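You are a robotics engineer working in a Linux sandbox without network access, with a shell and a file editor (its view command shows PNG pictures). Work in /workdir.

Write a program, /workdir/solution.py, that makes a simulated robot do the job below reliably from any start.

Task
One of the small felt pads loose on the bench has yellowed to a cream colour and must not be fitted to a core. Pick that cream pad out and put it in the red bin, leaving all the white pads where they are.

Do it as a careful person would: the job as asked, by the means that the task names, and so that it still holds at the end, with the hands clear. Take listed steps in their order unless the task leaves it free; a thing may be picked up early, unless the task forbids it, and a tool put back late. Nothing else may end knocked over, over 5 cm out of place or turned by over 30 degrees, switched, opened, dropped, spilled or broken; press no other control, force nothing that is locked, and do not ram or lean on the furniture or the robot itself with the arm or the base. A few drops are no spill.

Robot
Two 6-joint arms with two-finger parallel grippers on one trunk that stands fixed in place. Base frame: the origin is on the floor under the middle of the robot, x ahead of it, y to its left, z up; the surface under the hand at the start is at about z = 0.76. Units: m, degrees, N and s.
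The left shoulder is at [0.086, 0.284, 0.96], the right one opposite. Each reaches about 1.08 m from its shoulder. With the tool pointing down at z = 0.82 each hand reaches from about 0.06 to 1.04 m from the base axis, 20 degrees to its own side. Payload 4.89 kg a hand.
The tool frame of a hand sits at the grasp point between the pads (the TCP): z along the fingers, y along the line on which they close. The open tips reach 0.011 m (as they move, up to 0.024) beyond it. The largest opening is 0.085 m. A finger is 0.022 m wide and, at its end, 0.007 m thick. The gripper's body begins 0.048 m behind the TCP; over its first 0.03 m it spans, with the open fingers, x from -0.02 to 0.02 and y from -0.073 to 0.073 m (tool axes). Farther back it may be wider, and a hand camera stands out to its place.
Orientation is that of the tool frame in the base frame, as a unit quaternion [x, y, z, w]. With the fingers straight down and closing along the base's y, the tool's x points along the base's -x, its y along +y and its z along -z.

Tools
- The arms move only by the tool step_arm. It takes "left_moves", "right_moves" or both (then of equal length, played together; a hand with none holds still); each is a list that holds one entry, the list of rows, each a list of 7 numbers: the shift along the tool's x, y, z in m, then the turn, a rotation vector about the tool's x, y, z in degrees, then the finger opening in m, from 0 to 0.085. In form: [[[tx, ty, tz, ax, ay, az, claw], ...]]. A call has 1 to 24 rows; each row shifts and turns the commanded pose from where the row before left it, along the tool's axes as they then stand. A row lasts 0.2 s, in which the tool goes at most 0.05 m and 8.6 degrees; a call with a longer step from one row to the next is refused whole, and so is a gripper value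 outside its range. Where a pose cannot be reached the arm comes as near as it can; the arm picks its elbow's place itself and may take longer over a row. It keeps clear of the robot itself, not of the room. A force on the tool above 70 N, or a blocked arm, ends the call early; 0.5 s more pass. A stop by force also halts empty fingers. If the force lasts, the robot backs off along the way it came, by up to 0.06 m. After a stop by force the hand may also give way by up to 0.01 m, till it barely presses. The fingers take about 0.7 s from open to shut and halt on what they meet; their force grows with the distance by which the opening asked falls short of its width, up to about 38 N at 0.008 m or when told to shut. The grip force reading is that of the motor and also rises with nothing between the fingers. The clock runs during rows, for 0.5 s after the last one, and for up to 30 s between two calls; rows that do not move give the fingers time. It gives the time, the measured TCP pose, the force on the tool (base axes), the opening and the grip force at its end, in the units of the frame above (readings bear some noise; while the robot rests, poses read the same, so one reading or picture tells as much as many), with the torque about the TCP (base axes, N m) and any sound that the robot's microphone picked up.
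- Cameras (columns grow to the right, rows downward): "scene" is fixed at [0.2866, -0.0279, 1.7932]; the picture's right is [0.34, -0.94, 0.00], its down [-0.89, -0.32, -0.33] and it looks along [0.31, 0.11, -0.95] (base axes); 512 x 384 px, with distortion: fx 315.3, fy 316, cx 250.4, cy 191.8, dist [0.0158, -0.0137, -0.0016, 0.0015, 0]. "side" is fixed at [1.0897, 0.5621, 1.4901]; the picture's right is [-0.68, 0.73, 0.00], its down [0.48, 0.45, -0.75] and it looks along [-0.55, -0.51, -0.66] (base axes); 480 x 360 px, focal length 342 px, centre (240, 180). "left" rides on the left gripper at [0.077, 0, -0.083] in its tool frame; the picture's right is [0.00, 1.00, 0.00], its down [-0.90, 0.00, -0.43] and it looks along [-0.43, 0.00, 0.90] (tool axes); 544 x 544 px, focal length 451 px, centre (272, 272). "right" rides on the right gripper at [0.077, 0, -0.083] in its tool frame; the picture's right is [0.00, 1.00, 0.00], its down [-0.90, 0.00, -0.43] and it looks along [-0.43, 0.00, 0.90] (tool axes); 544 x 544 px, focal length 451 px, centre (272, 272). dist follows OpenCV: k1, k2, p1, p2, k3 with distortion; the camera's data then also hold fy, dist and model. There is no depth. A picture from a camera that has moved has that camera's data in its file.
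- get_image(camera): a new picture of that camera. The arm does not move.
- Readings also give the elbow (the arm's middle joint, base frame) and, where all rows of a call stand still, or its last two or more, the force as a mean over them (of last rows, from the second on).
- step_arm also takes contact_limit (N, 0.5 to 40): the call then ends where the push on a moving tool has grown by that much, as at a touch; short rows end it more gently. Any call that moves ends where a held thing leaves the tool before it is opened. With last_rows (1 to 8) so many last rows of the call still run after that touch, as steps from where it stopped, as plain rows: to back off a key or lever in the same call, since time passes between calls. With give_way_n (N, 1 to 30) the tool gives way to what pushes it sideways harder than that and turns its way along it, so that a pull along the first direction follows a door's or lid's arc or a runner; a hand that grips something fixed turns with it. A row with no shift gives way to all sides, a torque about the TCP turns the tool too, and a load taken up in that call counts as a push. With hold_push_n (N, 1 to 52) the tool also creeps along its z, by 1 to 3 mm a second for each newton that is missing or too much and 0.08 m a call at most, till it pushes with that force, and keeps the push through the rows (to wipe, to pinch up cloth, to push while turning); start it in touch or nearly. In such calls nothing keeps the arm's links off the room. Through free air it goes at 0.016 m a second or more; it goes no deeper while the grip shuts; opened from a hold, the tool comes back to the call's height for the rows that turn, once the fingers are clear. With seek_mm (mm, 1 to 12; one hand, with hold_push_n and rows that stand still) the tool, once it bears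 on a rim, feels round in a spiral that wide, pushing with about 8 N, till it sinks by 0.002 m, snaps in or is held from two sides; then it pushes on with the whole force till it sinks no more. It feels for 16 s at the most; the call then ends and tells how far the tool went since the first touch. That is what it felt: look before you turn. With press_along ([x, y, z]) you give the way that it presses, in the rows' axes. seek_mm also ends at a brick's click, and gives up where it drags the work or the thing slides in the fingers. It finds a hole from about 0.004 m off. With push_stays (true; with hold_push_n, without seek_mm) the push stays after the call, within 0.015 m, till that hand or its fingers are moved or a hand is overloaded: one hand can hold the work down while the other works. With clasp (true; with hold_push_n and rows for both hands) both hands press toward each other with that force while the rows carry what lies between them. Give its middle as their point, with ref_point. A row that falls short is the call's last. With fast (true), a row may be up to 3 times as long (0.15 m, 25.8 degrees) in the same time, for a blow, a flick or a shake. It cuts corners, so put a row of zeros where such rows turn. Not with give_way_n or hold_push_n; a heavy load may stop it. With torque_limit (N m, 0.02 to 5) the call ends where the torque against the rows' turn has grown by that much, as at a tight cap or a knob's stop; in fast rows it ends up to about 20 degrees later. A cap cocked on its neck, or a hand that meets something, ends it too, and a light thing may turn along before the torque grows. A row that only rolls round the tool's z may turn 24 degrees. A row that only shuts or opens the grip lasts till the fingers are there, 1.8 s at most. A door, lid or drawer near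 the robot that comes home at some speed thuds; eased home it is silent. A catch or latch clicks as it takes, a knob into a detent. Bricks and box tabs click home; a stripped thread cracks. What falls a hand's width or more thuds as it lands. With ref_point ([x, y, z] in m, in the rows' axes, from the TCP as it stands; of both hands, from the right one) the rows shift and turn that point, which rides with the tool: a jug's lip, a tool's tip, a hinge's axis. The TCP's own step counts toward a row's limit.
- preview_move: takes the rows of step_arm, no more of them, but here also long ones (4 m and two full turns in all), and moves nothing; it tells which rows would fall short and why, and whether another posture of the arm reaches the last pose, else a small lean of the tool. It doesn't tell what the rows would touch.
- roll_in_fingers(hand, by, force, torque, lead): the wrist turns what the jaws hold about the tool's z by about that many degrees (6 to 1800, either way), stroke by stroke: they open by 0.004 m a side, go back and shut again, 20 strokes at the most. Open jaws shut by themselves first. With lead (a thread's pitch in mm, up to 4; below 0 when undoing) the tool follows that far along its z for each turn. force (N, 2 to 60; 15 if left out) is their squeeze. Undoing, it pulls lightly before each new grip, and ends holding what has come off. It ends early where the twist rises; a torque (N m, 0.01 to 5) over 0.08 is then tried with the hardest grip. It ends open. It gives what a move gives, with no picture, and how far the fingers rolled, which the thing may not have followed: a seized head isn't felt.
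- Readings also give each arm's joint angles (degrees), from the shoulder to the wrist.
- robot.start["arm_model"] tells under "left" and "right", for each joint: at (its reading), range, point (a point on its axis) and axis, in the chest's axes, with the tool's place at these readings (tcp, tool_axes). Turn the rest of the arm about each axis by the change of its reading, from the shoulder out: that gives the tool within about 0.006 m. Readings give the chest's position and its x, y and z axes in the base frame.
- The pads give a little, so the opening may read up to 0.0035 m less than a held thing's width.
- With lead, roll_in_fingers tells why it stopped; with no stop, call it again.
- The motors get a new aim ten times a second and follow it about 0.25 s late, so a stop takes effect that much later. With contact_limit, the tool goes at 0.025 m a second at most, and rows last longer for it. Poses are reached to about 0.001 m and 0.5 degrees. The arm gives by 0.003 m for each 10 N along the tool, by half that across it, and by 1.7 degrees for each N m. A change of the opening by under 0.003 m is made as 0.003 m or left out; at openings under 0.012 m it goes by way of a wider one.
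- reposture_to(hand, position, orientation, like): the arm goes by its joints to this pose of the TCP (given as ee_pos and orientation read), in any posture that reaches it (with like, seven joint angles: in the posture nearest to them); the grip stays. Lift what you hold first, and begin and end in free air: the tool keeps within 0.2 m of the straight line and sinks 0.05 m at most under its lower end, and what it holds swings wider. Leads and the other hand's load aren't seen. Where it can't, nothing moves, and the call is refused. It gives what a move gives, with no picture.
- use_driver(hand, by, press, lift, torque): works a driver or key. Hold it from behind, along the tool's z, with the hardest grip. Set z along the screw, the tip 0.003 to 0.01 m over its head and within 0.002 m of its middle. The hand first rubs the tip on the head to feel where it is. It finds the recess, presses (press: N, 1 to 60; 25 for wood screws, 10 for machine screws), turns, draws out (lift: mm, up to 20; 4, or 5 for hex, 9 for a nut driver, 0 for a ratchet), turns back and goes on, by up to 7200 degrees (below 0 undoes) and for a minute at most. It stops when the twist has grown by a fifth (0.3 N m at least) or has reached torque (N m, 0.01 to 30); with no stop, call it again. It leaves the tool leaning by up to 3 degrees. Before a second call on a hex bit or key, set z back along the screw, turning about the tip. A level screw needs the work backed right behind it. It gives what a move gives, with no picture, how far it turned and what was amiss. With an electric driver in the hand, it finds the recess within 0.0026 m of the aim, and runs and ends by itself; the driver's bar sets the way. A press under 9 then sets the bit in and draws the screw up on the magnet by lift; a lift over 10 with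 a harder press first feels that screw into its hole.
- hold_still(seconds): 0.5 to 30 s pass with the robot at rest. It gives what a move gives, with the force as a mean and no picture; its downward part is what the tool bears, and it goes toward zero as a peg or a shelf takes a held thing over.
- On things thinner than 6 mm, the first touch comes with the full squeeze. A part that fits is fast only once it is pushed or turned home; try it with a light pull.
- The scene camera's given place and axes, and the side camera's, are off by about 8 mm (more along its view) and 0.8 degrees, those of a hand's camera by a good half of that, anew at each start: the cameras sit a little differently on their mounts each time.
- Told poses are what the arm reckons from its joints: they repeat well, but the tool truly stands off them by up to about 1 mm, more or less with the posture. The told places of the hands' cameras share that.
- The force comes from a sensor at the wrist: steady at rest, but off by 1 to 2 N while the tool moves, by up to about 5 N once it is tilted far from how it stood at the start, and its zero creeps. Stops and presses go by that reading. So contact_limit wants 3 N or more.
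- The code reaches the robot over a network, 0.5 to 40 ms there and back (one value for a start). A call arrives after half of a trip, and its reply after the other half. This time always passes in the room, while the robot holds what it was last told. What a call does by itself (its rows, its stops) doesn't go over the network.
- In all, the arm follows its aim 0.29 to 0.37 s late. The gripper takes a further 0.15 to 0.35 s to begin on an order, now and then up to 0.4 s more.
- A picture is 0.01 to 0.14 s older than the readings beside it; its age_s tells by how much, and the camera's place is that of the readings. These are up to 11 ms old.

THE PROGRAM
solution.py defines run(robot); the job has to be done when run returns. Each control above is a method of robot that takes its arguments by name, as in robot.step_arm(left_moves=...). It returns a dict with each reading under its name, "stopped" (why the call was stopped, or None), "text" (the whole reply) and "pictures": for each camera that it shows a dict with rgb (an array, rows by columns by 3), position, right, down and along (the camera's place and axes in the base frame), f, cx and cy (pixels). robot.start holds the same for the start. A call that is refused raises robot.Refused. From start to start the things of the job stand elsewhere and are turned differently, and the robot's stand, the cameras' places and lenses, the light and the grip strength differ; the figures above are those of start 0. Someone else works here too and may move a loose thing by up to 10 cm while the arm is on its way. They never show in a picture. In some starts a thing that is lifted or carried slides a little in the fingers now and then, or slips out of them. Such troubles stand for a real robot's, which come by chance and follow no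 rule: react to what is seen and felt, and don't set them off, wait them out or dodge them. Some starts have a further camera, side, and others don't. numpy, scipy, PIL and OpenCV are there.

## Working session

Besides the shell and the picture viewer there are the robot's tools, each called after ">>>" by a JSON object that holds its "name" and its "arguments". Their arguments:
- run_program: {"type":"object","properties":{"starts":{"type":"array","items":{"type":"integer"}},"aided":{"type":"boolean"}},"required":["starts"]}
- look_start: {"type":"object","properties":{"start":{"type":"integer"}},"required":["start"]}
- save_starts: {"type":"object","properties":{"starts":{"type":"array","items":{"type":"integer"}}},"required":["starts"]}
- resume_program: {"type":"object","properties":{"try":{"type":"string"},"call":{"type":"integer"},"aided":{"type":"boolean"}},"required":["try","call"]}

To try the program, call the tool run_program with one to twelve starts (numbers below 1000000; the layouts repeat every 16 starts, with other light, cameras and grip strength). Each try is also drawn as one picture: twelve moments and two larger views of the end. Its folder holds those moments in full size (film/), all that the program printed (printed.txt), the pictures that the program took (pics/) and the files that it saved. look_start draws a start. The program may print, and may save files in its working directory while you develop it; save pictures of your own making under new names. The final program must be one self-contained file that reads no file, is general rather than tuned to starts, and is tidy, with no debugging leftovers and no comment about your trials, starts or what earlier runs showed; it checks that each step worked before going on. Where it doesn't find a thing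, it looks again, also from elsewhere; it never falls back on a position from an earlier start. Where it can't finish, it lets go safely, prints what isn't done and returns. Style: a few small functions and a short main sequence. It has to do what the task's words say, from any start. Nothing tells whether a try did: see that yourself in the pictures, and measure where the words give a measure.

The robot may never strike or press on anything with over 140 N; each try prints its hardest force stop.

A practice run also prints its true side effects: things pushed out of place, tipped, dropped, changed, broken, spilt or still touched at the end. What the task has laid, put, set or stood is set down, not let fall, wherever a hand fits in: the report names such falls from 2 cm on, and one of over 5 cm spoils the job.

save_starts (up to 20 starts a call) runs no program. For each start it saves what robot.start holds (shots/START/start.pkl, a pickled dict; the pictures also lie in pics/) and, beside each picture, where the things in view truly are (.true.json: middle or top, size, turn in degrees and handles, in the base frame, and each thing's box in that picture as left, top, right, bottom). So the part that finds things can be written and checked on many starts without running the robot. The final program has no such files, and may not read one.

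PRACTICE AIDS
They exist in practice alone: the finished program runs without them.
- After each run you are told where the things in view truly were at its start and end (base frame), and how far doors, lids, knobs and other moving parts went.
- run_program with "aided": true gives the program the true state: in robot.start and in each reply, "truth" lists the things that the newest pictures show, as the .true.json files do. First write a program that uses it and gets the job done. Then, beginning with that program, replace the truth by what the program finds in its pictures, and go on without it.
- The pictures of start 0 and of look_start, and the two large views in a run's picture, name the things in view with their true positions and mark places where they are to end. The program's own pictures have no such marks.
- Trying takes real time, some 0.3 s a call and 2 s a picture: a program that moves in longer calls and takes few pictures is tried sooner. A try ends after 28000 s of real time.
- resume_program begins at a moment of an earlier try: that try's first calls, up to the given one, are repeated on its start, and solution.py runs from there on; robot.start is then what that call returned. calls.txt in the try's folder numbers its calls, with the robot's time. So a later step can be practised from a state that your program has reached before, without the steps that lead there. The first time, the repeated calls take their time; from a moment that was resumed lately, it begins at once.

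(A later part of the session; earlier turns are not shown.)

```bash
cd /workdir; cat > sum.py <<'E'
import pickle,json,glob,numpy as np,cv2
for s in range(16):
    d=pickle.load(open(f'shots/{s}/start.pkl','rb'))
    print('---',s,list(d['pictures']),d['left_ee_pos'],d['right_ee_pos'],d['left_orientation'],d['right_orientation'],d['chest position'], d['pictures']['scene']['position'])
    seen=set()
    for f in glob.glob(f'shots/{s}/pics/*.true.json'):
        for t in json.load(open(f))['things']:
            if t['name']=='wick sleeve': continue
            k=(t['name'],tuple(t['centre']))
            if k in seen: continue
            seen.add(k); print('  ',{a:b for a,b in t.items() if a!='box'})
for cam in ['scene','left','right','side']:
  for half in range(4):
    ims=[]
    for s in range(half*4,half*4+4):
        d=pickle.load(open(f'shots/{s}/start.pkl','rb'))
        im=np.ascontiguousarray(d['pictures'][cam]['rgb'][:,:,::-1])
        if cam in('scene','side'): im=cv2.resize(im,None,fx=1.6,fy=1.6,interpolation=cv2.INTER_CUBIC)
        cv2.putText(im,str(s),(5,25),0,1,(0,255,255),2)
        ims.append(im)
    cv2.imwrite(f'pics/m_{cam}_{half}.png',np.vstack([np.hstack(ims[:2]),np.hstack(ims[2:])]))
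E
python sum.py
```

```text
--- 0 ['scene', 'right', 'left', 'side'] [0.6581, 0.3979, 1.0736] [0.5247, -0.1962, 1.0773] [0.002, 1.0, -0.002, 0.001] [0.0, 1.0, 0.001, 0.0] [0.0, 0.0, 0.96] [ 0.2866 -0.0279  1.7932]
   {'name': 'reservoir pad', 'centre': [0.912, 0.247, 0.769], 'size': [0.032, 0.018, 0.03], 'yaw': -119.0, 'tilt': 90, 'foot_top_z': [0.76, 0.778]}
   {'name': 'reject bin', 'centre': [0.507, -0.175, 0.802], 'size': [0.153, 0.203, 0.085], 'yaw': -52.0, 'tilt': 0, 'foot_top_z': [0.76, 0.845]}
   {'name': 'reservoir pad', 'centre': [0.75, 0.29, 0.775], 'size': [0.032, 0.018, 0.03], 'yaw': -90.0, 'tilt': 0, 'foot_top_z': [0.76, 0.79]}
--- 1 ['scene', 'right', 'left', 'side'] [0.5188, 0.2131, 1.103] [0.5709, -0.2144, 1.1325] [-0.002, 1.0, 0.0, 0.0] [0.0, 1.0, 0.0, 0.0] [0.0001, -0.0001, 0.9599] [0.7857 0.0511 1.7872]
   {'name': 'reservoir pad', 'centre': [0.862, 0.246, 0.769], 'size': [0.032, 0.018, 0.03], 'yaw': -119.0, 'tilt': 90, 'foot_top_z': [0.76, 0.778]}
   {'name': 'reject bin', 'centre': [0.737, -0.215, 0.802], 'size': [0.153, 0.203, 0.085], 'yaw': -108.0, 'tilt': 0, 'foot_top_z': [0.76, 0.845]}
   {'name': 'reservoir pad', 'centre': [0.69, 0.24, 0.769], 'size': [0.032, 0.018, 0.03], 'yaw': -90.0, 'tilt': 90, 'foot_top_z': [0.76, 0.778]}
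   {'name': 'reservoir pad', 'centre': [0.702, 0.182, 0.769], 'size': [0.032, 0.018, 0.03], 'yaw': 35.0, 'tilt': 90, 'foot_top_z': [0.76, 0.778]}
   {'name': 'reservoir pad', 'centre': [0.7, 0.29, 0.775], 'size': [0.032, 0.018, 0.03], 'yaw': -90.0, 'tilt': 0, 'foot_top_z': [0.76, 0.79]}
   {'name': 'reservoir pad', 'centre': [0.7, 0.13, 0.769], 'size': [0.032, 0.018, 0.03], 'yaw': -90.0, 'tilt': 90, 'foot_top_z': [0.76, 0.778]}
   {'name': 'reservoir pad', 'centre': [0.738, 0.217, 0.769], 'size': [0.032, 0.018, 0.03], 'yaw': 100.0, 'tilt': 90, 'foot_top_z': [0.76, 0.778]}
   {'name': 'reservoir pad', 'centre': [0.71, 0.08, 0.769], 'size': [0.032, 0.018, 0.03], 'yaw': -90.0, 'tilt': 90, 'foot_top_z': [0.76, 0.778]}
   {'name': 'reservoir pad', 'centre': [0.755, 0.168, 0.769], 'size': [0.032, 0.018, 0.03], 'yaw': 60.0, 'tilt': 90, 'foot_top_z': [0.76, 0.778]}
   {'name': 'reservoir pad', 'centre': [0.762, 0.276, 0.769], 'size': [0.032, 0.018, 0.03], 'yaw': -46.0, 'tilt': 90, 'foot_top_z': [0.76, 0.778]}
   {'name': 'reservoir pad', 'centre': [0.69, 0.02, 0.769], 'size': [0.032, 0.018, 0.03], 'yaw': -90.0, 'tilt': 90, 'foot_top_z': [0.76, 0.778]}
   {'name': 'reservoir pad', 'centre': [0.785, 0.208, 0.769], 'size': [0.032, 0.018, 0.03], 'yaw': 20.0, 'tilt': 90, 'foot_top_z': [0.76, 0.778]}
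   {'name': 'reservoir pad', 'centre': [0.768, 0.115, 0.769], 'size': [0.032, 0.018, 0.03], 'yaw': 130.0, 'tilt': 90, 'foot_top_z': [0.76, 0.778]}
   {'name': 'bench scale', 'centre': [0.66, -0.43, 0.769], 'size': [0.17, 0.22, 0.018], 'yaw': -90.0, 'tilt': 0, 'foot_top_z': [0.76, 0.778]}
   {'name': 'reservoir pad', 'centre': [0.779, 0.305, 0.769], 'size': [0.032, 0.018, 0.03], 'yaw': -30.0, 'tilt': 90, 'foot_top_z': [0.76, 0.778]}
   {'name': 'reservoir pad', 'centre': [0.796, 0.155, 0.769], 'size': [0.032, 0.018, 0.03], 'yaw': 175.0, 'tilt': 90, 'foot_top_z': [0.76, 0.778]}
--- 2 ['scene', 'right', 'left', 'side'] [0.4956, 0.2615, 1.0866] [0.5388, -0.2907, 1.1068] [0.0, 1.0, 0.0, 0.0] [0.0, 1.0, 0.0, 0.0] [-0.0, -0.0001, 0.9601] [0.6832 0.2547 1.7825]
   {'name': 'reservoir pad', 'centre': [0.912, 0.196, 0.769], 'size': [0.032, 0.018, 0.03], 'yaw': -119.0, 'tilt': 90, 'foot_top_z': [0.76, 0.778]}
   {'name': 'reject bin', 'centre': [0.56, -0.213, 0.802], 'size': [0.153, 0.203, 0.085], 'yaw': 164.0, 'tilt': 0, 'foot_top_z': [0.76, 0.845]}
   {'name': 'reservoir pad', 'centre': [0.75, 0.24, 0.775], 'size': [0.032, 0.018, 0.03], 'yaw': -90.0, 'tilt': 0, 'foot_top_z': [0.76, 0.79]}
   {'name': 'reservoir pad', 'centre': [0.74, 0.19, 0.769], 'size': [0.032, 0.018, 0.03], 'yaw': -90.0, 'tilt': 90, 'foot_top_z': [0.76, 0.778]}
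   {'name': 'bench scale tare button', 'centre': [0.624, -0.535, 0.779], 'handles': [[0.624, -0.535, 0.781]], 'moves': 'slides', 'axis': [0.0, 0.0, -1.0], 'now': -0.0, 'shut_open': [0.0, 0.002]}
   {'name': 'bench scale', 'centre': [0.71, -0.48, 0.769], 'size': [0.17, 0.22, 0.018], 'yaw': -90.0, 'tilt': 0, 'foot_top_z': [0.76, 0.778]}
   {'name': 'reservoir pad', 'centre': [0.752, 0.132, 0.769], 'size': [0.032, 0.018, 0.03], 'yaw': 35.0, 'tilt': 90, 'foot_top_z': [0.76, 0.778]}
   {'name': 'reservoir pad', 'centre': [0.788, 0.167, 0.769], 'size': [0.032, 0.018, 0.03], 'yaw': 100.0, 'tilt': 90, 'foot_top_z': [0.76, 0.778]}
   {'name': 'reservoir pad', 'centre': [0.75, 0.08, 0.769], 'size': [0.032, 0.018, 0.03], 'yaw': -90.0, 'tilt': 90, 'foot_top_z': [0.76, 0.778]}
   {'name': 'reservoir pad', 'centre': [0.812, 0.226, 0.769], 'size': [0.032, 0.018, 0.03], 'yaw': -46.0, 'tilt': 90, 'foot_top_z': [0.76, 0.778]}
--- 3 ['scene', 'right', 'left', 'side'] [0.6451, 0.253, 1.0886] [0.613, -0.2952, 1.1559] [0.0, 1.0, 0.0, 0.0] [0.0, 1.0, 0.0, 0.0] [-0.0, -0.0002, 0.9599] [0.2481 0.0434 1.7585]
   {'name': 'reservoir pad', 'centre': [0.862, 0.196, 0.769], 'size': [0.032, 0.018, 0.03], 'yaw': -119.0, 'tilt': 90, 'foot_top_z': [0.76, 0.778]}
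   {'name': 'reject bin', 'centre': [0.516, -0.19, 0.802], 'size': [0.153, 0.203, 0.085], 'yaw': -73.0, 'tilt': 0, 'foot_top_z': [0.76, 0.845]}
   {'name': 'reservoir pad', 'centre': [0.7, 0.24, 0.775], 'size': [0.032, 0.018, 0.03], 'yaw': -90.0, 'tilt': 0, 'foot_top_z': [0.76, 0.79]}
   {'name': 'reservoir pad', 'centre': [0.69, 0.19, 0.769], 'size': [0.032, 0.018, 0.03], 'yaw': -90.0, 'tilt': 90, 'foot_top_z': [0.76, 0.778]}
   {'name': 'reservoir pad', 'centre': [0.762, 0.226, 0.769], 'size': [0.032, 0.018, 0.03], 'yaw': -46.0, 'tilt': 90, 'foot_top_z': [0.76, 0.778]}
   {'name': 'reservoir pad', 'centre': [0.738, 0.167, 0.769], 'size': [0.032, 0.018, 0.03], 'yaw': 100.0, 'tilt': 90, 'foot_top_z': [0.76, 0.778]}
   {'name': 'reservoir pad', 'centre': [0.779, 0.255, 0.769], 'size': [0.032, 0.018, 0.03], 'yaw': -30.0, 'tilt': 90, 'foot_top_z': [0.76, 0.778]}
   {'name': 'reservoir pad', 'centre': [0.702, 0.132, 0.769], 'size': [0.032, 0.018, 0.03], 'yaw': 35.0, 'tilt': 90, 'foot_top_z': [0.76, 0.778]}
   {'name': 'reservoir pad', 'centre': [0.782, 0.292, 0.769], 'size': [0.032, 0.018, 0.03], 'yaw': 5.0, 'tilt': 90, 'foot_top_z': [0.76, 0.778]}
   {'name': 'reservoir pad', 'centre': [0.802, 0.216, 0.769], 'size': [0.032, 0.018, 0.03], 'yaw': -18.0, 'tilt': 90, 'foot_top_z': [0.76, 0.778]}
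--- 4 ['scene', 'right', 'left', 'side'] [0.4933, 0.2659, 1.0725] [0.6384, -0.2417, 1.075] [0.001, 1.0, 0.0, 0.0] [0.001, 1.0, 0.0, 0.0] [-0.0003, -0.0, 0.96] [0.8884 0.0566 1.7551]
   {'name': 'reservoir pad', 'centre': [0.912, 0.196, 0.769], 'size': [0.032, 0.018, 0.03], 'yaw': -119.0, 'tilt': 90, 'foot_top_z': [0.76, 0.778]}
   {'name': 'reject bin', 'centre': [0.663, -0.18, 0.802], 'size': [0.153, 0.203, 0.085], 'yaw': -171.0, 'tilt': 0, 'foot_top_z': [0.76, 0.845]}
   {'name': 'reservoir pad', 'centre': [0.74, -0.03, 0.769], 'size': [0.032, 0.018, 0.03], 'yaw': -90.0, 'tilt': 90, 'foot_top_z': [0.76, 0.778]}
   {'name': 'bench scale', 'centre': [0.71, -0.48, 0.769], 'size': [0.17, 0.22, 0.018], 'yaw': -90.0, 'tilt': 0, 'foot_top_z': [0.76, 0.778]}
   {'name': 'reservoir pad', 'centre': [0.75, 0.24, 0.775], 'size': [0.032, 0.018, 0.03], 'yaw': -90.0, 'tilt': 0, 'foot_top_z': [0.76, 0.79]}
   {'name': 'reservoir pad', 'centre': [0.74, 0.19, 0.769], 'size': [0.032, 0.018, 0.03], 'yaw': -90.0, 'tilt': 90, 'foot_top_z': [0.76, 0.778]}
   {'name': 'reservoir pad', 'centre': [0.8, -0.02, 0.769], 'size': [0.032, 0.018, 0.03], 'yaw': 70.0, 'tilt': 90, 'foot_top_z': [0.76, 0.778]}
   {'name': 'bench scale tare button', 'centre': [0.624, -0.535, 0.779], 'handles': [[0.624, -0.535, 0.781]], 'moves': 'slides', 'axis': [0.0, 0.0, -1.0], 'now': -0.0, 'shut_open': [0.0, 0.002]}
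   {'name': 'reservoir pad', 'centre': [0.752, 0.132, 0.769], 'size': [0.032, 0.018, 0.03], 'yaw': 35.0, 'tilt': 90, 'foot_top_z': [0.76, 0.778]}
   {'name': 'reservoir pad', 'centre': [0.76, 0.03, 0.769], 'size': [0.032, 0.018, 0.03], 'yaw': -90.0, 'tilt': 90, 'foot_top_z': [0.76, 0.778]}
   {'name': 'reservoir pad', 'centre': [0.788, 0.167, 0.769], 'size': [0.032, 0.018, 0.03], 'yaw': 100.0, 'tilt': 90, 'foot_top_z': [0.76, 0.778]}
   {'name': 'reservoir pad', 'centre': [0.75, 0.08, 0.769], 'size': [0.032, 0.018, 0.03], 'yaw': -90.0, 'tilt': 90, 'foot_top_z': [0.76, 0.778]}
   {'name': 'reservoir pad', 'centre': [0.812, 0.226, 0.769], 'size': [0.032, 0.018, 0.03], 'yaw': -46.0, 'tilt': 90, 'foot_top_z': [0.76, 0.778]}
   {'name': 'reservoir pad', 'centre': [0.835, 0.02, 0.769], 'size': [0.032, 0.018, 0.03], 'yaw': 10.0, 'tilt': 90, 'foot_top_z': [0.76, 0.778]}
--- 5 ['scene', 'right', 'left', 'side'] [0.4909, 0.2706, 1.1542] [0.533, -0.1723, 1.0674] [0.0, 1.0, 0.0, 0.0] [0.0, 1.0, 0.001, 0.001] [0.0, -0.0, 0.96] [0.9055 0.1049 1.7787]
   {'name': 'reservoir pad', 'centre': [0.912, 0.246, 0.769], 'size': [0.032, 0.018, 0.03], 'yaw': -119.0, 'tilt': 90, 'foot_top_z': [0.76, 0.778]}
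   {'name': 'reject bin', 'centre': [0.627, -0.162, 0.802], 'size': [0.153, 0.203, 0.085], 'yaw': 147.0, 'tilt': 0, 'foot_top_z': [0.76, 0.845]}
   {'name': 'reservoir pad', 'centre': [0.74, 0.02, 0.769], 'size': [0.032, 0.018, 0.03], 'yaw': -90.0, 'tilt': 90, 'foot_top_z': [0.76, 0.778]}
   {'name': 'bench scale', 'centre': [0.71, -0.43, 0.769], 'size': [0.17, 0.22, 0.018], 'yaw': -90.0, 'tilt': 0, 'foot_top_z': [0.76, 0.778]}
   {'name': 'bench scale tare button', 'centre': [0.624, -0.485, 0.779], 'handles': [[0.624, -0.485, 0.781]], 'moves': 'slides', 'axis': [0.0, 0.0, -1.0], 'now': -0.0, 'shut_open': [0.0, 0.002]}
   {'name': 'reservoir pad', 'centre': [0.8, 0.03, 0.769], 'size': [0.032, 0.018, 0.03], 'yaw': 70.0, 'tilt': 90, 'foot_top_z': [0.76, 0.778]}
--- 6 ['scene', 'right', 'left', 'side'] [0.5525, 0.3033, 1.1038] [0.5303, -0.1813, 1.1587] [-0.001, 1.0, -0.001, 0.0] [0.0, 1.0, 0.0, -0.001] [-0.0001, -0.0001, 0.9599] [ 0.7895 -0.0065  1.7991]
   {'name': 'reservoir pad', 'centre': [0.912, 0.247, 0.769], 'size': [0.032, 0.018, 0.03], 'yaw': -119.0, 'tilt': 90, 'foot_top_z': [0.76, 0.778]}
   {'name': 'reject bin', 'centre': [0.626, -0.146, 0.802], 'size': [0.153, 0.203, 0.085], 'yaw': 130.0, 'tilt': 0, 'foot_top_z': [0.76, 0.845]}
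   {'name': 'reservoir pad', 'centre': [0.75, 0.29, 0.775], 'size': [0.032, 0.018, 0.03], 'yaw': -90.0, 'tilt': 0, 'foot_top_z': [0.76, 0.79]}
   {'name': 'reservoir pad', 'centre': [0.74, 0.24, 0.769], 'size': [0.032, 0.018, 0.03], 'yaw': -90.0, 'tilt': 90, 'foot_top_z': [0.76, 0.778]}
   {'name': 'reservoir pad', 'centre': [0.752, 0.182, 0.769], 'size': [0.032, 0.018, 0.03], 'yaw': 35.0, 'tilt': 90, 'foot_top_z': [0.76, 0.778]}
   {'name': 'reservoir pad', 'centre': [0.788, 0.217, 0.769], 'size': [0.032, 0.018, 0.03], 'yaw': 100.0, 'tilt': 90, 'foot_top_z': [0.76, 0.778]}
   {'name': 'reservoir pad', 'centre': [0.812, 0.276, 0.769], 'size': [0.032, 0.018, 0.03], 'yaw': -46.0, 'tilt': 90, 'foot_top_z': [0.76, 0.778]}
   {'name': 'reservoir pad', 'centre': [0.75, 0.13, 0.769], 'size': [0.032, 0.018, 0.03], 'yaw': -90.0, 'tilt': 90, 'foot_top_z': [0.76, 0.778]}
   {'name': 'reservoir pad', 'centre': [0.829, 0.305, 0.769], 'size': [0.032, 0.018, 0.03], 'yaw': -30.0, 'tilt': 90, 'foot_top_z': [0.76, 0.778]}
--- 7 ['scene', 'right', 'left', 'side'] [0.5637, 0.221, 1.0884] [0.5157, -0.2176, 1.1149] [-0.004, 1.0, -0.003, 0.0] [0.0, 1.0, 0.001, 0.0] [0.0001, -0.0001, 0.9599] [ 0.7907 -0.0061  1.7618]
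   {'name': 'reservoir pad', 'centre': [0.912, 0.246, 0.769], 'size': [0.032, 0.018, 0.03], 'yaw': -119.0, 'tilt': 90, 'foot_top_z': [0.76, 0.778]}
   {'name': 'reject bin', 'centre': [0.831, -0.134, 0.802], 'size': [0.153, 0.203, 0.085], 'yaw': -82.0, 'tilt': 0, 'foot_top_z': [0.76, 0.845]}
   {'name': 'reservoir pad', 'centre': [0.74, 0.24, 0.769], 'size': [0.032, 0.018, 0.03], 'yaw': -90.0, 'tilt': 90, 'foot_top_z': [0.76, 0.778]}
   {'name': 'reservoir pad', 'centre': [0.75, 0.29, 0.775], 'size': [0.032, 0.018, 0.03], 'yaw': -90.0, 'tilt': 0, 'foot_top_z': [0.76, 0.79]}
   {'name': 'reservoir pad', 'centre': [0.752, 0.182, 0.769], 'size': [0.032, 0.018, 0.03], 'yaw': 35.0, 'tilt': 90, 'foot_top_z': [0.76, 0.778]}
   {'name': 'reservoir pad', 'centre': [0.75, 0.13, 0.769], 'size': [0.032, 0.018, 0.03], 'yaw': -90.0, 'tilt': 90, 'foot_top_z': [0.76, 0.778]}
   {'name': 'reservoir pad', 'centre': [0.788, 0.217, 0.769], 'size': [0.032, 0.018, 0.03], 'yaw': 100.0, 'tilt': 90, 'foot_top_z': [0.76, 0.778]}
   {'name': 'reservoir pad', 'centre': [0.76, 0.08, 0.769], 'size': [0.032, 0.018, 0.03], 'yaw': -90.0, 'tilt': 90, 'foot_top_z': [0.76, 0.778]}
   {'name': 'reservoir pad', 'centre': [0.805, 0.168, 0.769], 'size': [0.032, 0.018, 0.03], 'yaw': 60.0, 'tilt': 90, 'foot_top_z': [0.76, 0.778]}
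   {'name': 'reservoir pad', 'centre': [0.812, 0.276, 0.769], 'size': [0.032, 0.018, 0.03], 'yaw': -46.0, 'tilt': 90, 'foot_top_z': [0.76, 0.778]}
   {'name': 'reservoir pad', 'centre': [0.74, 0.02, 0.769], 'size': [0.032, 0.018, 0.03], 'yaw': -90.0, 'tilt': 90, 'foot_top_z': [0.76, 0.778]}
   {'name': 'reservoir pad', 'centre': [0.835, 0.208, 0.769], 'size': [0.032, 0.018, 0.03], 'yaw': 20.0, 'tilt': 90, 'foot_top_z': [0.76, 0.778]}
   {'name': 'reservoir pad', 'centre': [0.818, 0.115, 0.769], 'size': [0.032, 0.018, 0.03], 'yaw': 130.0, 'tilt': 90, 'foot_top_z': [0.76, 0.778]}
   {'name': 'reservoir pad', 'centre': [0.829, 0.305, 0.769], 'size': [0.032, 0.018, 0.03], 'yaw': -30.0, 'tilt': 90, 'foot_top_z': [0.76, 0.778]}
   {'name': 'reservoir pad', 'centre': [0.846, 0.155, 0.769], 'size': [0.032, 0.018, 0.03], 'yaw': 175.0, 'tilt': 90, 'foot_top_z': [0.76, 0.778]}
   {'name': 'reservoir pad', 'centre': [0.852, 0.266, 0.769], 'size': [0.032, 0.018, 0.03], 'yaw': -18.0, 'tilt': 90, 'foot_top_z': [0.76, 0.778]}
--- 8 ['scene', 'right', 'left', 'side'] [0.6198, 0.2694, 1.0953] [0.5223, -0.2031, 1.1187] [0.0, 1.0, 0.0, 0.0] [0.0, 1.0, 0.001, 0.0] [-0.0002, 0.0001, 0.9598] [ 0.8448 -0.0076  1.7929]
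   {'name': 'reservoir pad', 'centre': [0.912, 0.196, 0.769], 'size': [0.032, 0.018, 0.03], 'yaw': -119.0, 'tilt': 90, 'foot_top_z': [0.76, 0.778]}
   {'name': 'reject bin', 'centre': [0.569, -0.171, 0.802], 'size': [0.153, 0.203, 0.085], 'yaw': 147.0, 'tilt': 0, 'foot_top_z': [0.76, 0.845]}
   {'name': 'reservoir pad', 'centre': [0.75, 0.24, 0.775], 'size': [0.032, 0.018, 0.03], 'yaw': -90.0, 'tilt': 0, 'foot_top_z': [0.76, 0.79]}
   {'name': 'reservoir pad', 'centre': [0.74, 0.19, 0.769], 'size': [0.032, 0.018, 0.03], 'yaw': -90.0, 'tilt': 90, 'foot_top_z': [0.76, 0.778]}
   {'name': 'reservoir pad', 'centre': [0.752, 0.132, 0.769], 'size': [0.032, 0.018, 0.03], 'yaw': 35.0, 'tilt': 90, 'foot_top_z': [0.76, 0.778]}
   {'name': 'reservoir pad', 'centre': [0.812, 0.226, 0.769], 'size': [0.032, 0.018, 0.03], 'yaw': -46.0, 'tilt': 90, 'foot_top_z': [0.76, 0.778]}
   {'name': 'reservoir pad', 'centre': [0.788, 0.167, 0.769], 'size': [0.032, 0.018, 0.03], 'yaw': 100.0, 'tilt': 90, 'foot_top_z': [0.76, 0.778]}
   {'name': 'reservoir pad', 'centre': [0.829, 0.255, 0.769], 'size': [0.032, 0.018, 0.03], 'yaw': -30.0, 'tilt': 90, 'foot_top_z': [0.76, 0.778]}
   {'name': 'reservoir pad', 'centre': [0.832, 0.292, 0.769], 'size': [0.032, 0.018, 0.03], 'yaw': 5.0, 'tilt': 90, 'foot_top_z': [0.76, 0.778]}
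--- 9 ['scene', 'right', 'left', 'side'] [0.5909, 0.2301, 1.0744] [0.5192, -0.2115, 1.1582] [0.0, 1.0, 0.0, 0.0] [0.0, 1.0, 0.0, 0.001] [-0.0001, -0.0002, 0.9599] [0.8534 0.0559 1.7816]
   {'name': 'reservoir pad', 'centre': [0.912, 0.246, 0.769], 'size': [0.032, 0.018, 0.03], 'yaw': -119.0, 'tilt': 90, 'foot_top_z': [0.76, 0.778]}
   {'name': 'reject bin', 'centre': [0.882, -0.181, 0.802], 'size': [0.153, 0.203, 0.085], 'yaw': 175.0, 'tilt': 0, 'foot_top_z': [0.76, 0.845]}
   {'name': 'reservoir pad', 'centre': [0.74, 0.24, 0.769], 'size': [0.032, 0.018, 0.03], 'yaw': -90.0, 'tilt': 90, 'foot_top_z': [0.76, 0.778]}
   {'name': 'reservoir pad', 'centre': [0.75, 0.29, 0.775], 'size': [0.032, 0.018, 0.03], 'yaw': -90.0, 'tilt': 0, 'foot_top_z': [0.76, 0.79]}
   {'name': 'reservoir pad', 'centre': [0.752, 0.182, 0.769], 'size': [0.032, 0.018, 0.03], 'yaw': 35.0, 'tilt': 90, 'foot_top_z': [0.76, 0.778]}
   {'name': 'reservoir pad', 'centre': [0.75, 0.13, 0.769], 'size': [0.032, 0.018, 0.03], 'yaw': -90.0, 'tilt': 90, 'foot_top_z': [0.76, 0.778]}
   {'name': 'reservoir pad', 'centre': [0.788, 0.217, 0.769], 'size': [0.032, 0.018, 0.03], 'yaw': 100.0, 'tilt': 90, 'foot_top_z': [0.76, 0.778]}
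   {'name': 'reservoir pad', 'centre': [0.805, 0.168, 0.769], 'size': [0.032, 0.018, 0.03], 'yaw': 60.0, 'tilt': 90, 'foot_top_z': [0.76, 0.778]}
   {'name': 'reservoir pad', 'centre': [0.812, 0.276, 0.769], 'size': [0.032, 0.018, 0.03], 'yaw': -46.0, 'tilt': 90, 'foot_top_z': [0.76, 0.778]}
   {'name': 'reservoir pad', 'centre': [0.76, 0.08, 0.769], 'size': [0.032, 0.018, 0.03], 'yaw': -90.0, 'tilt': 90, 'foot_top_z': [0.76, 0.778]}
   {'name': 'reservoir pad', 'centre': [0.835, 0.208, 0.769], 'size': [0.032, 0.018, 0.03], 'yaw': 20.0, 'tilt': 90, 'foot_top_z': [0.76, 0.778]}
   {'name': 'reservoir pad', 'centre': [0.829, 0.305, 0.769], 'size': [0.032, 0.018, 0.03], 'yaw': -30.0, 'tilt': 90, 'foot_top_z': [0.76, 0.778]}
   {'name': 'reservoir pad', 'centre': [0.818, 0.115, 0.769], 'size': [0.032, 0.018, 0.03], 'yaw': 130.0, 'tilt': 90, 'foot_top_z': [0.76, 0.778]}
   {'name': 'reservoir pad', 'centre': [0.74, 0.02, 0.769], 'size': [0.032, 0.018, 0.03], 'yaw': -90.0, 'tilt': 90, 'foot_top_z': [0.76, 0.778]}
   {'name': 'reservoir pad', 'centre': [0.852, 0.266, 0.769], 'size': [0.032, 0.018, 0.03], 'yaw': -18.0, 'tilt': 90, 'foot_top_z': [0.76, 0.778]}
   {'name': 'reservoir pad', 'centre': [0.832, 0.342, 0.769], 'size': [0.032, 0.018, 0.03], 'yaw': 5.0, 'tilt': 90, 'foot_top_z': [0.76, 0.778]}
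--- 10 ['scene', 'right', 'left', 'side'] [0.3868, 0.6117, 1.0593] [0.5888, -0.2584, 1.1459] [-0.001, 1.0, -0.002, 0.0] [0.0, 1.0, 0.0, 0.0] [-0.0, -0.0002, 0.9598] [0.9321 0.2598 1.991 ]
   {'name': 'reservoir pad', 'centre': [0.962, 0.196, 0.769], 'size': [0.032, 0.018, 0.03], 'yaw': -119.0, 'tilt': 90, 'foot_top_z': [0.76, 0.778]}
   {'name': 'reject bin', 'centre': [0.959, -0.222, 0.802], 'size': [0.153, 0.203, 0.085], 'yaw': -142.0, 'tilt': 0, 'foot_top_z': [0.76, 0.845]}
--- 11 ['scene', 'right', 'left', 'side'] [0.5039, 0.2451, 1.0658] [0.5632, -0.2715, 1.1632] [0.001, 1.0, 0.0, 0.0] [-0.001, 1.0, 0.001, 0.001] [0.0002, 0.0001, 0.96] [0.7305 0.0942 1.8041]
   {'name': 'reservoir pad', 'centre': [0.962, 0.196, 0.769], 'size': [0.032, 0.018, 0.03], 'yaw': -119.0, 'tilt': 90, 'foot_top_z': [0.76, 0.778]}
   {'name': 'reject bin', 'centre': [0.677, -0.215, 0.802], 'size': [0.153, 0.203, 0.085], 'yaw': 122.0, 'tilt': 0, 'foot_top_z': [0.76, 0.845]}
   {'name': 'reservoir pad', 'centre': [0.8, 0.24, 0.775], 'size': [0.032, 0.018, 0.03], 'yaw': -90.0, 'tilt': 0, 'foot_top_z': [0.76, 0.79]}
   {'name': 'reservoir pad', 'centre': [0.79, 0.19, 0.769], 'size': [0.032, 0.018, 0.03], 'yaw': -90.0, 'tilt': 90, 'foot_top_z': [0.76, 0.778]}
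   {'name': 'reservoir pad', 'centre': [0.802, 0.132, 0.769], 'size': [0.032, 0.018, 0.03], 'yaw': 35.0, 'tilt': 90, 'foot_top_z': [0.76, 0.778]}
--- 12 ['scene', 'right', 'left', 'side'] [0.5591, 0.2446, 1.0886] [0.5379, -0.1567, 1.1011] [0.001, 1.0, 0.0, 0.0] [0.0, 1.0, 0.0, -0.001] [0.0001, 0.0001, 0.9601] [ 0.6836 -0.0348  1.7828]
   {'name': 'reservoir pad', 'centre': [0.862, 0.196, 0.769], 'size': [0.032, 0.018, 0.03], 'yaw': -119.0, 'tilt': 90, 'foot_top_z': [0.76, 0.778]}
   {'name': 'reject bin', 'centre': [0.623, -0.168, 0.802], 'size': [0.153, 0.203, 0.085], 'yaw': 175.0, 'tilt': 0, 'foot_top_z': [0.76, 0.845]}
   {'name': 'reservoir pad', 'centre': [0.7, 0.24, 0.775], 'size': [0.032, 0.018, 0.03], 'yaw': -90.0, 'tilt': 0, 'foot_top_z': [0.76, 0.79]}
   {'name': 'reservoir pad', 'centre': [0.69, 0.19, 0.769], 'size': [0.032, 0.018, 0.03], 'yaw': -90.0, 'tilt': 90, 'foot_top_z': [0.76, 0.778]}
   {'name': 'reservoir pad', 'centre': [0.702, 0.132, 0.769], 'size': [0.032, 0.018, 0.03], 'yaw': 35.0, 'tilt': 90, 'foot_top_z': [0.76, 0.778]}
   {'name': 'reservoir pad', 'centre': [0.738, 0.167, 0.769], 'size': [0.032, 0.018, 0.03], 'yaw': 100.0, 'tilt': 90, 'foot_top_z': [0.76, 0.778]}
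   {'name': 'reservoir pad', 'centre': [0.762, 0.226, 0.769], 'size': [0.032, 0.018, 0.03], 'yaw': -46.0, 'tilt': 90, 'foot_top_z': [0.76, 0.778]}
   {'name': 'reservoir pad', 'centre': [0.69, -0.03, 0.769], 'size': [0.032, 0.018, 0.03], 'yaw': -90.0, 'tilt': 90, 'foot_top_z': [0.76, 0.778]}
   {'name': 'reservoir pad', 'centre': [0.7, 0.08, 0.769], 'size': [0.032, 0.018, 0.03], 'yaw': -90.0, 'tilt': 90, 'foot_top_z': [0.76, 0.778]}
   {'name': 'reservoir pad', 'centre': [0.779, 0.255, 0.769], 'size': [0.032, 0.018, 0.03], 'yaw': -30.0, 'tilt': 90, 'foot_top_z': [0.76, 0.778]}
   {'name': 'reservoir pad', 'centre': [0.782, 0.292, 0.769], 'size': [0.032, 0.018, 0.03], 'yaw': 5.0, 'tilt': 90, 'foot_top_z': [0.76, 0.778]}
--- 13 ['scene', 'right', 'left', 'side'] [0.5386, 0.1551, 1.1551] [0.5215, -0.2054, 1.0789] [0.0, 1.0, 0.0, 0.0] [0.001, 1.0, 0.001, 0.001] [-0.0, -0.0, 0.9598] [ 0.5824 -0.3525  1.782 ]
   {'name': 'reservoir pad', 'centre': [0.862, 0.196, 0.769], 'size': [0.032, 0.018, 0.03], 'yaw': -119.0, 'tilt': 90, 'foot_top_z': [0.76, 0.778]}
   {'name': 'reject bin', 'centre': [0.546, -0.247, 0.802], 'size': [0.153, 0.203, 0.085], 'yaw': 96.0, 'tilt': 0, 'foot_top_z': [0.76, 0.845]}
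   {'name': 'reservoir pad', 'centre': [0.69, -0.03, 0.769], 'size': [0.032, 0.018, 0.03], 'yaw': -90.0, 'tilt': 90, 'foot_top_z': [0.76, 0.778]}
   {'name': 'reservoir pad', 'centre': [0.69, 0.19, 0.769], 'size': [0.032, 0.018, 0.03], 'yaw': -90.0, 'tilt': 90, 'foot_top_z': [0.76, 0.778]}
   {'name': 'reservoir pad', 'centre': [0.702, 0.132, 0.769], 'size': [0.032, 0.018, 0.03], 'yaw': 35.0, 'tilt': 90, 'foot_top_z': [0.76, 0.778]}
   {'name': 'reservoir pad', 'centre': [0.7, 0.24, 0.775], 'size': [0.032, 0.018, 0.03], 'yaw': -90.0, 'tilt': 0, 'foot_top_z': [0.76, 0.79]}
   {'name': 'reservoir pad', 'centre': [0.7, 0.08, 0.769], 'size': [0.032, 0.018, 0.03], 'yaw': -90.0, 'tilt': 90, 'foot_top_z': [0.76, 0.778]}
   {'name': 'reservoir pad', 'centre': [0.75, -0.02, 0.769], 'size': [0.032, 0.018, 0.03], 'yaw': 70.0, 'tilt': 90, 'foot_top_z': [0.76, 0.778]}
   {'name': 'reservoir pad', 'centre': [0.71, 0.03, 0.769], 'size': [0.032, 0.018, 0.03], 'yaw': -90.0, 'tilt': 90, 'foot_top_z': [0.76, 0.778]}
   {'name': 'bench scale', 'centre': [0.66, -0.48, 0.769], 'size': [0.17, 0.22, 0.018], 'yaw': -90.0, 'tilt': 0, 'foot_top_z': [0.76, 0.778]}
   {'name': 'reservoir pad', 'centre': [0.738, 0.167, 0.769], 'size': [0.032, 0.018, 0.03], 'yaw': 100.0, 'tilt': 90, 'foot_top_z': [0.76, 0.778]}
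   {'name': 'reservoir pad', 'centre': [0.755, 0.118, 0.769], 'size': [0.032, 0.018, 0.03], 'yaw': 60.0, 'tilt': 90, 'foot_top_z': [0.76, 0.778]}
--- 14 ['scene', 'right', 'left', 'side'] [0.5119, 0.2275, 1.1049] [0.5345, -0.1686, 1.1431] [0.001, 1.0, 0.0, 0.001] [0.0, 1.0, 0.0, 0.0] [-0.0, -0.0001, 0.9599] [0.6437 0.1485 1.7653]
   {'name': 'reservoir pad', 'centre': [0.862, 0.197, 0.769], 'size': [0.032, 0.018, 0.03], 'yaw': -119.0, 'tilt': 90, 'foot_top_z': [0.76, 0.778]}
   {'name': 'reject bin', 'centre': [0.621, -0.152, 0.802], 'size': [0.153, 0.203, 0.085], 'yaw': 94.0, 'tilt': 0, 'foot_top_z': [0.76, 0.845]}
   {'name': 'reservoir pad', 'centre': [0.7, 0.24, 0.775], 'size': [0.032, 0.018, 0.03], 'yaw': -90.0, 'tilt': 0, 'foot_top_z': [0.76, 0.79]}
   {'name': 'reservoir pad', 'centre': [0.69, 0.19, 0.769], 'size': [0.032, 0.018, 0.03], 'yaw': -90.0, 'tilt': 90, 'foot_top_z': [0.76, 0.778]}
   {'name': 'reservoir pad', 'centre': [0.702, 0.132, 0.769], 'size': [0.032, 0.018, 0.03], 'yaw': 35.0, 'tilt': 90, 'foot_top_z': [0.76, 0.778]}
   {'name': 'reservoir pad', 'centre': [0.738, 0.167, 0.769], 'size': [0.032, 0.018, 0.03], 'yaw': 100.0, 'tilt': 90, 'foot_top_z': [0.76, 0.778]}
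   {'name': 'reservoir pad', 'centre': [0.7, 0.08, 0.769], 'size': [0.032, 0.018, 0.03], 'yaw': -90.0, 'tilt': 90, 'foot_top_z': [0.76, 0.778]}
   {'name': 'reservoir pad', 'centre': [0.762, 0.226, 0.769], 'size': [0.032, 0.018, 0.03], 'yaw': -46.0, 'tilt': 90, 'foot_top_z': [0.76, 0.778]}
   {'name': 'reservoir pad', 'centre': [0.69, -0.03, 0.769], 'size': [0.032, 0.018, 0.03], 'yaw': -90.0, 'tilt': 90, 'foot_top_z': [0.76, 0.778]}
   {'name': 'reservoir pad', 'centre': [0.755, 0.118, 0.769], 'size': [0.032, 0.018, 0.03], 'yaw': 60.0, 'tilt': 90, 'foot_top_z': [0.76, 0.778]}
   {'name': 'reservoir pad', 'centre': [0.779, 0.255, 0.769], 'size': [0.032, 0.018, 0.03], 'yaw': -30.0, 'tilt': 90, 'foot_top_z': [0.76, 0.778]}
   {'name': 'reservoir pad', 'centre': [0.782, 0.292, 0.769], 'size': [0.032, 0.018, 0.03], 'yaw': 5.0, 'tilt': 90, 'foot_top_z': [0.76, 0.778]}
   {'name': 'reservoir pad', 'centre': [0.71, 0.03, 0.769], 'size': [0.032, 0.018, 0.03], 'yaw': -90.0, 'tilt': 90, 'foot_top_z': [0.76, 0.778]}
   {'name': 'reservoir pad', 'centre': [0.785, 0.158, 0.769], 'size': [0.032, 0.018, 0.03], 'yaw': 20.0, 'tilt': 90, 'foot_top_z': [0.76, 0.778]}
--- 15 ['scene', 'right', 'left', 'side'] [0.6656, 0.2973, 1.0814] [0.525, -0.1958, 1.0657] [-0.001, 1.0, 0.0, 0.0] [0.0, 1.0, 0.0, 0.0] [-0.0, 0.0, 0.9599] [0.9225 0.1107 1.7995]
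   {'name': 'reservoir pad', 'centre': [0.962, 0.247, 0.769], 'size': [0.032, 0.018, 0.03], 'yaw': -119.0, 'tilt': 90, 'foot_top_z': [0.76, 0.778]}
   {'name': 'reject bin', 'centre': [0.954, -0.164, 0.802], 'size': [0.153, 0.203, 0.085], 'yaw': -87.0, 'tilt': 0, 'foot_top_z': [0.76, 0.845]}
   {'name': 'reservoir pad', 'centre': [0.8, 0.29, 0.775], 'size': [0.032, 0.018, 0.03], 'yaw': -90.0, 'tilt': 0, 'foot_top_z': [0.76, 0.79]}
   {'name': 'reservoir pad', 'centre': [0.79, 0.24, 0.769], 'size': [0.032, 0.018, 0.03], 'yaw': -90.0, 'tilt': 90, 'foot_top_z': [0.76, 0.778]}
   {'name': 'reservoir pad', 'centre': [0.802, 0.182, 0.769], 'size': [0.032, 0.018, 0.03], 'yaw': 35.0, 'tilt': 90, 'foot_top_z': [0.76, 0.778]}
   {'name': 'reservoir pad', 'centre': [0.838, 0.217, 0.769], 'size': [0.032, 0.018, 0.03], 'yaw': 100.0, 'tilt': 90, 'foot_top_z': [0.76, 0.778]}
   {'name': 'reservoir pad', 'centre': [0.862, 0.276, 0.769], 'size': [0.032, 0.018, 0.03], 'yaw': -46.0, 'tilt': 90, 'foot_top_z': [0.76, 0.778]}
   {'name': 'reservoir pad', 'centre': [0.879, 0.305, 0.769], 'size': [0.032, 0.018, 0.03], 'yaw': -30.0, 'tilt': 90, 'foot_top_z': [0.76, 0.778]}
   {'name': 'reservoir pad', 'centre': [0.8, 0.13, 0.769], 'size': [0.032, 0.018, 0.03], 'yaw': -90.0, 'tilt': 90, 'foot_top_z': [0.76, 0.778]}
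   {'name': 'reservoir pad', 'centre': [0.882, 0.342, 0.769], 'size': [0.032, 0.018, 0.03], 'yaw': 5.0, 'tilt': 90, 'foot_top_z': [0.76, 0.778]}
   {'name': 'reservoir pad', 'centre': [0.855, 0.168, 0.769], 'size': [0.032, 0.018, 0.03], 'yaw': 60.0, 'tilt': 90, 'foot_top_z': [0.76, 0.778]}
```

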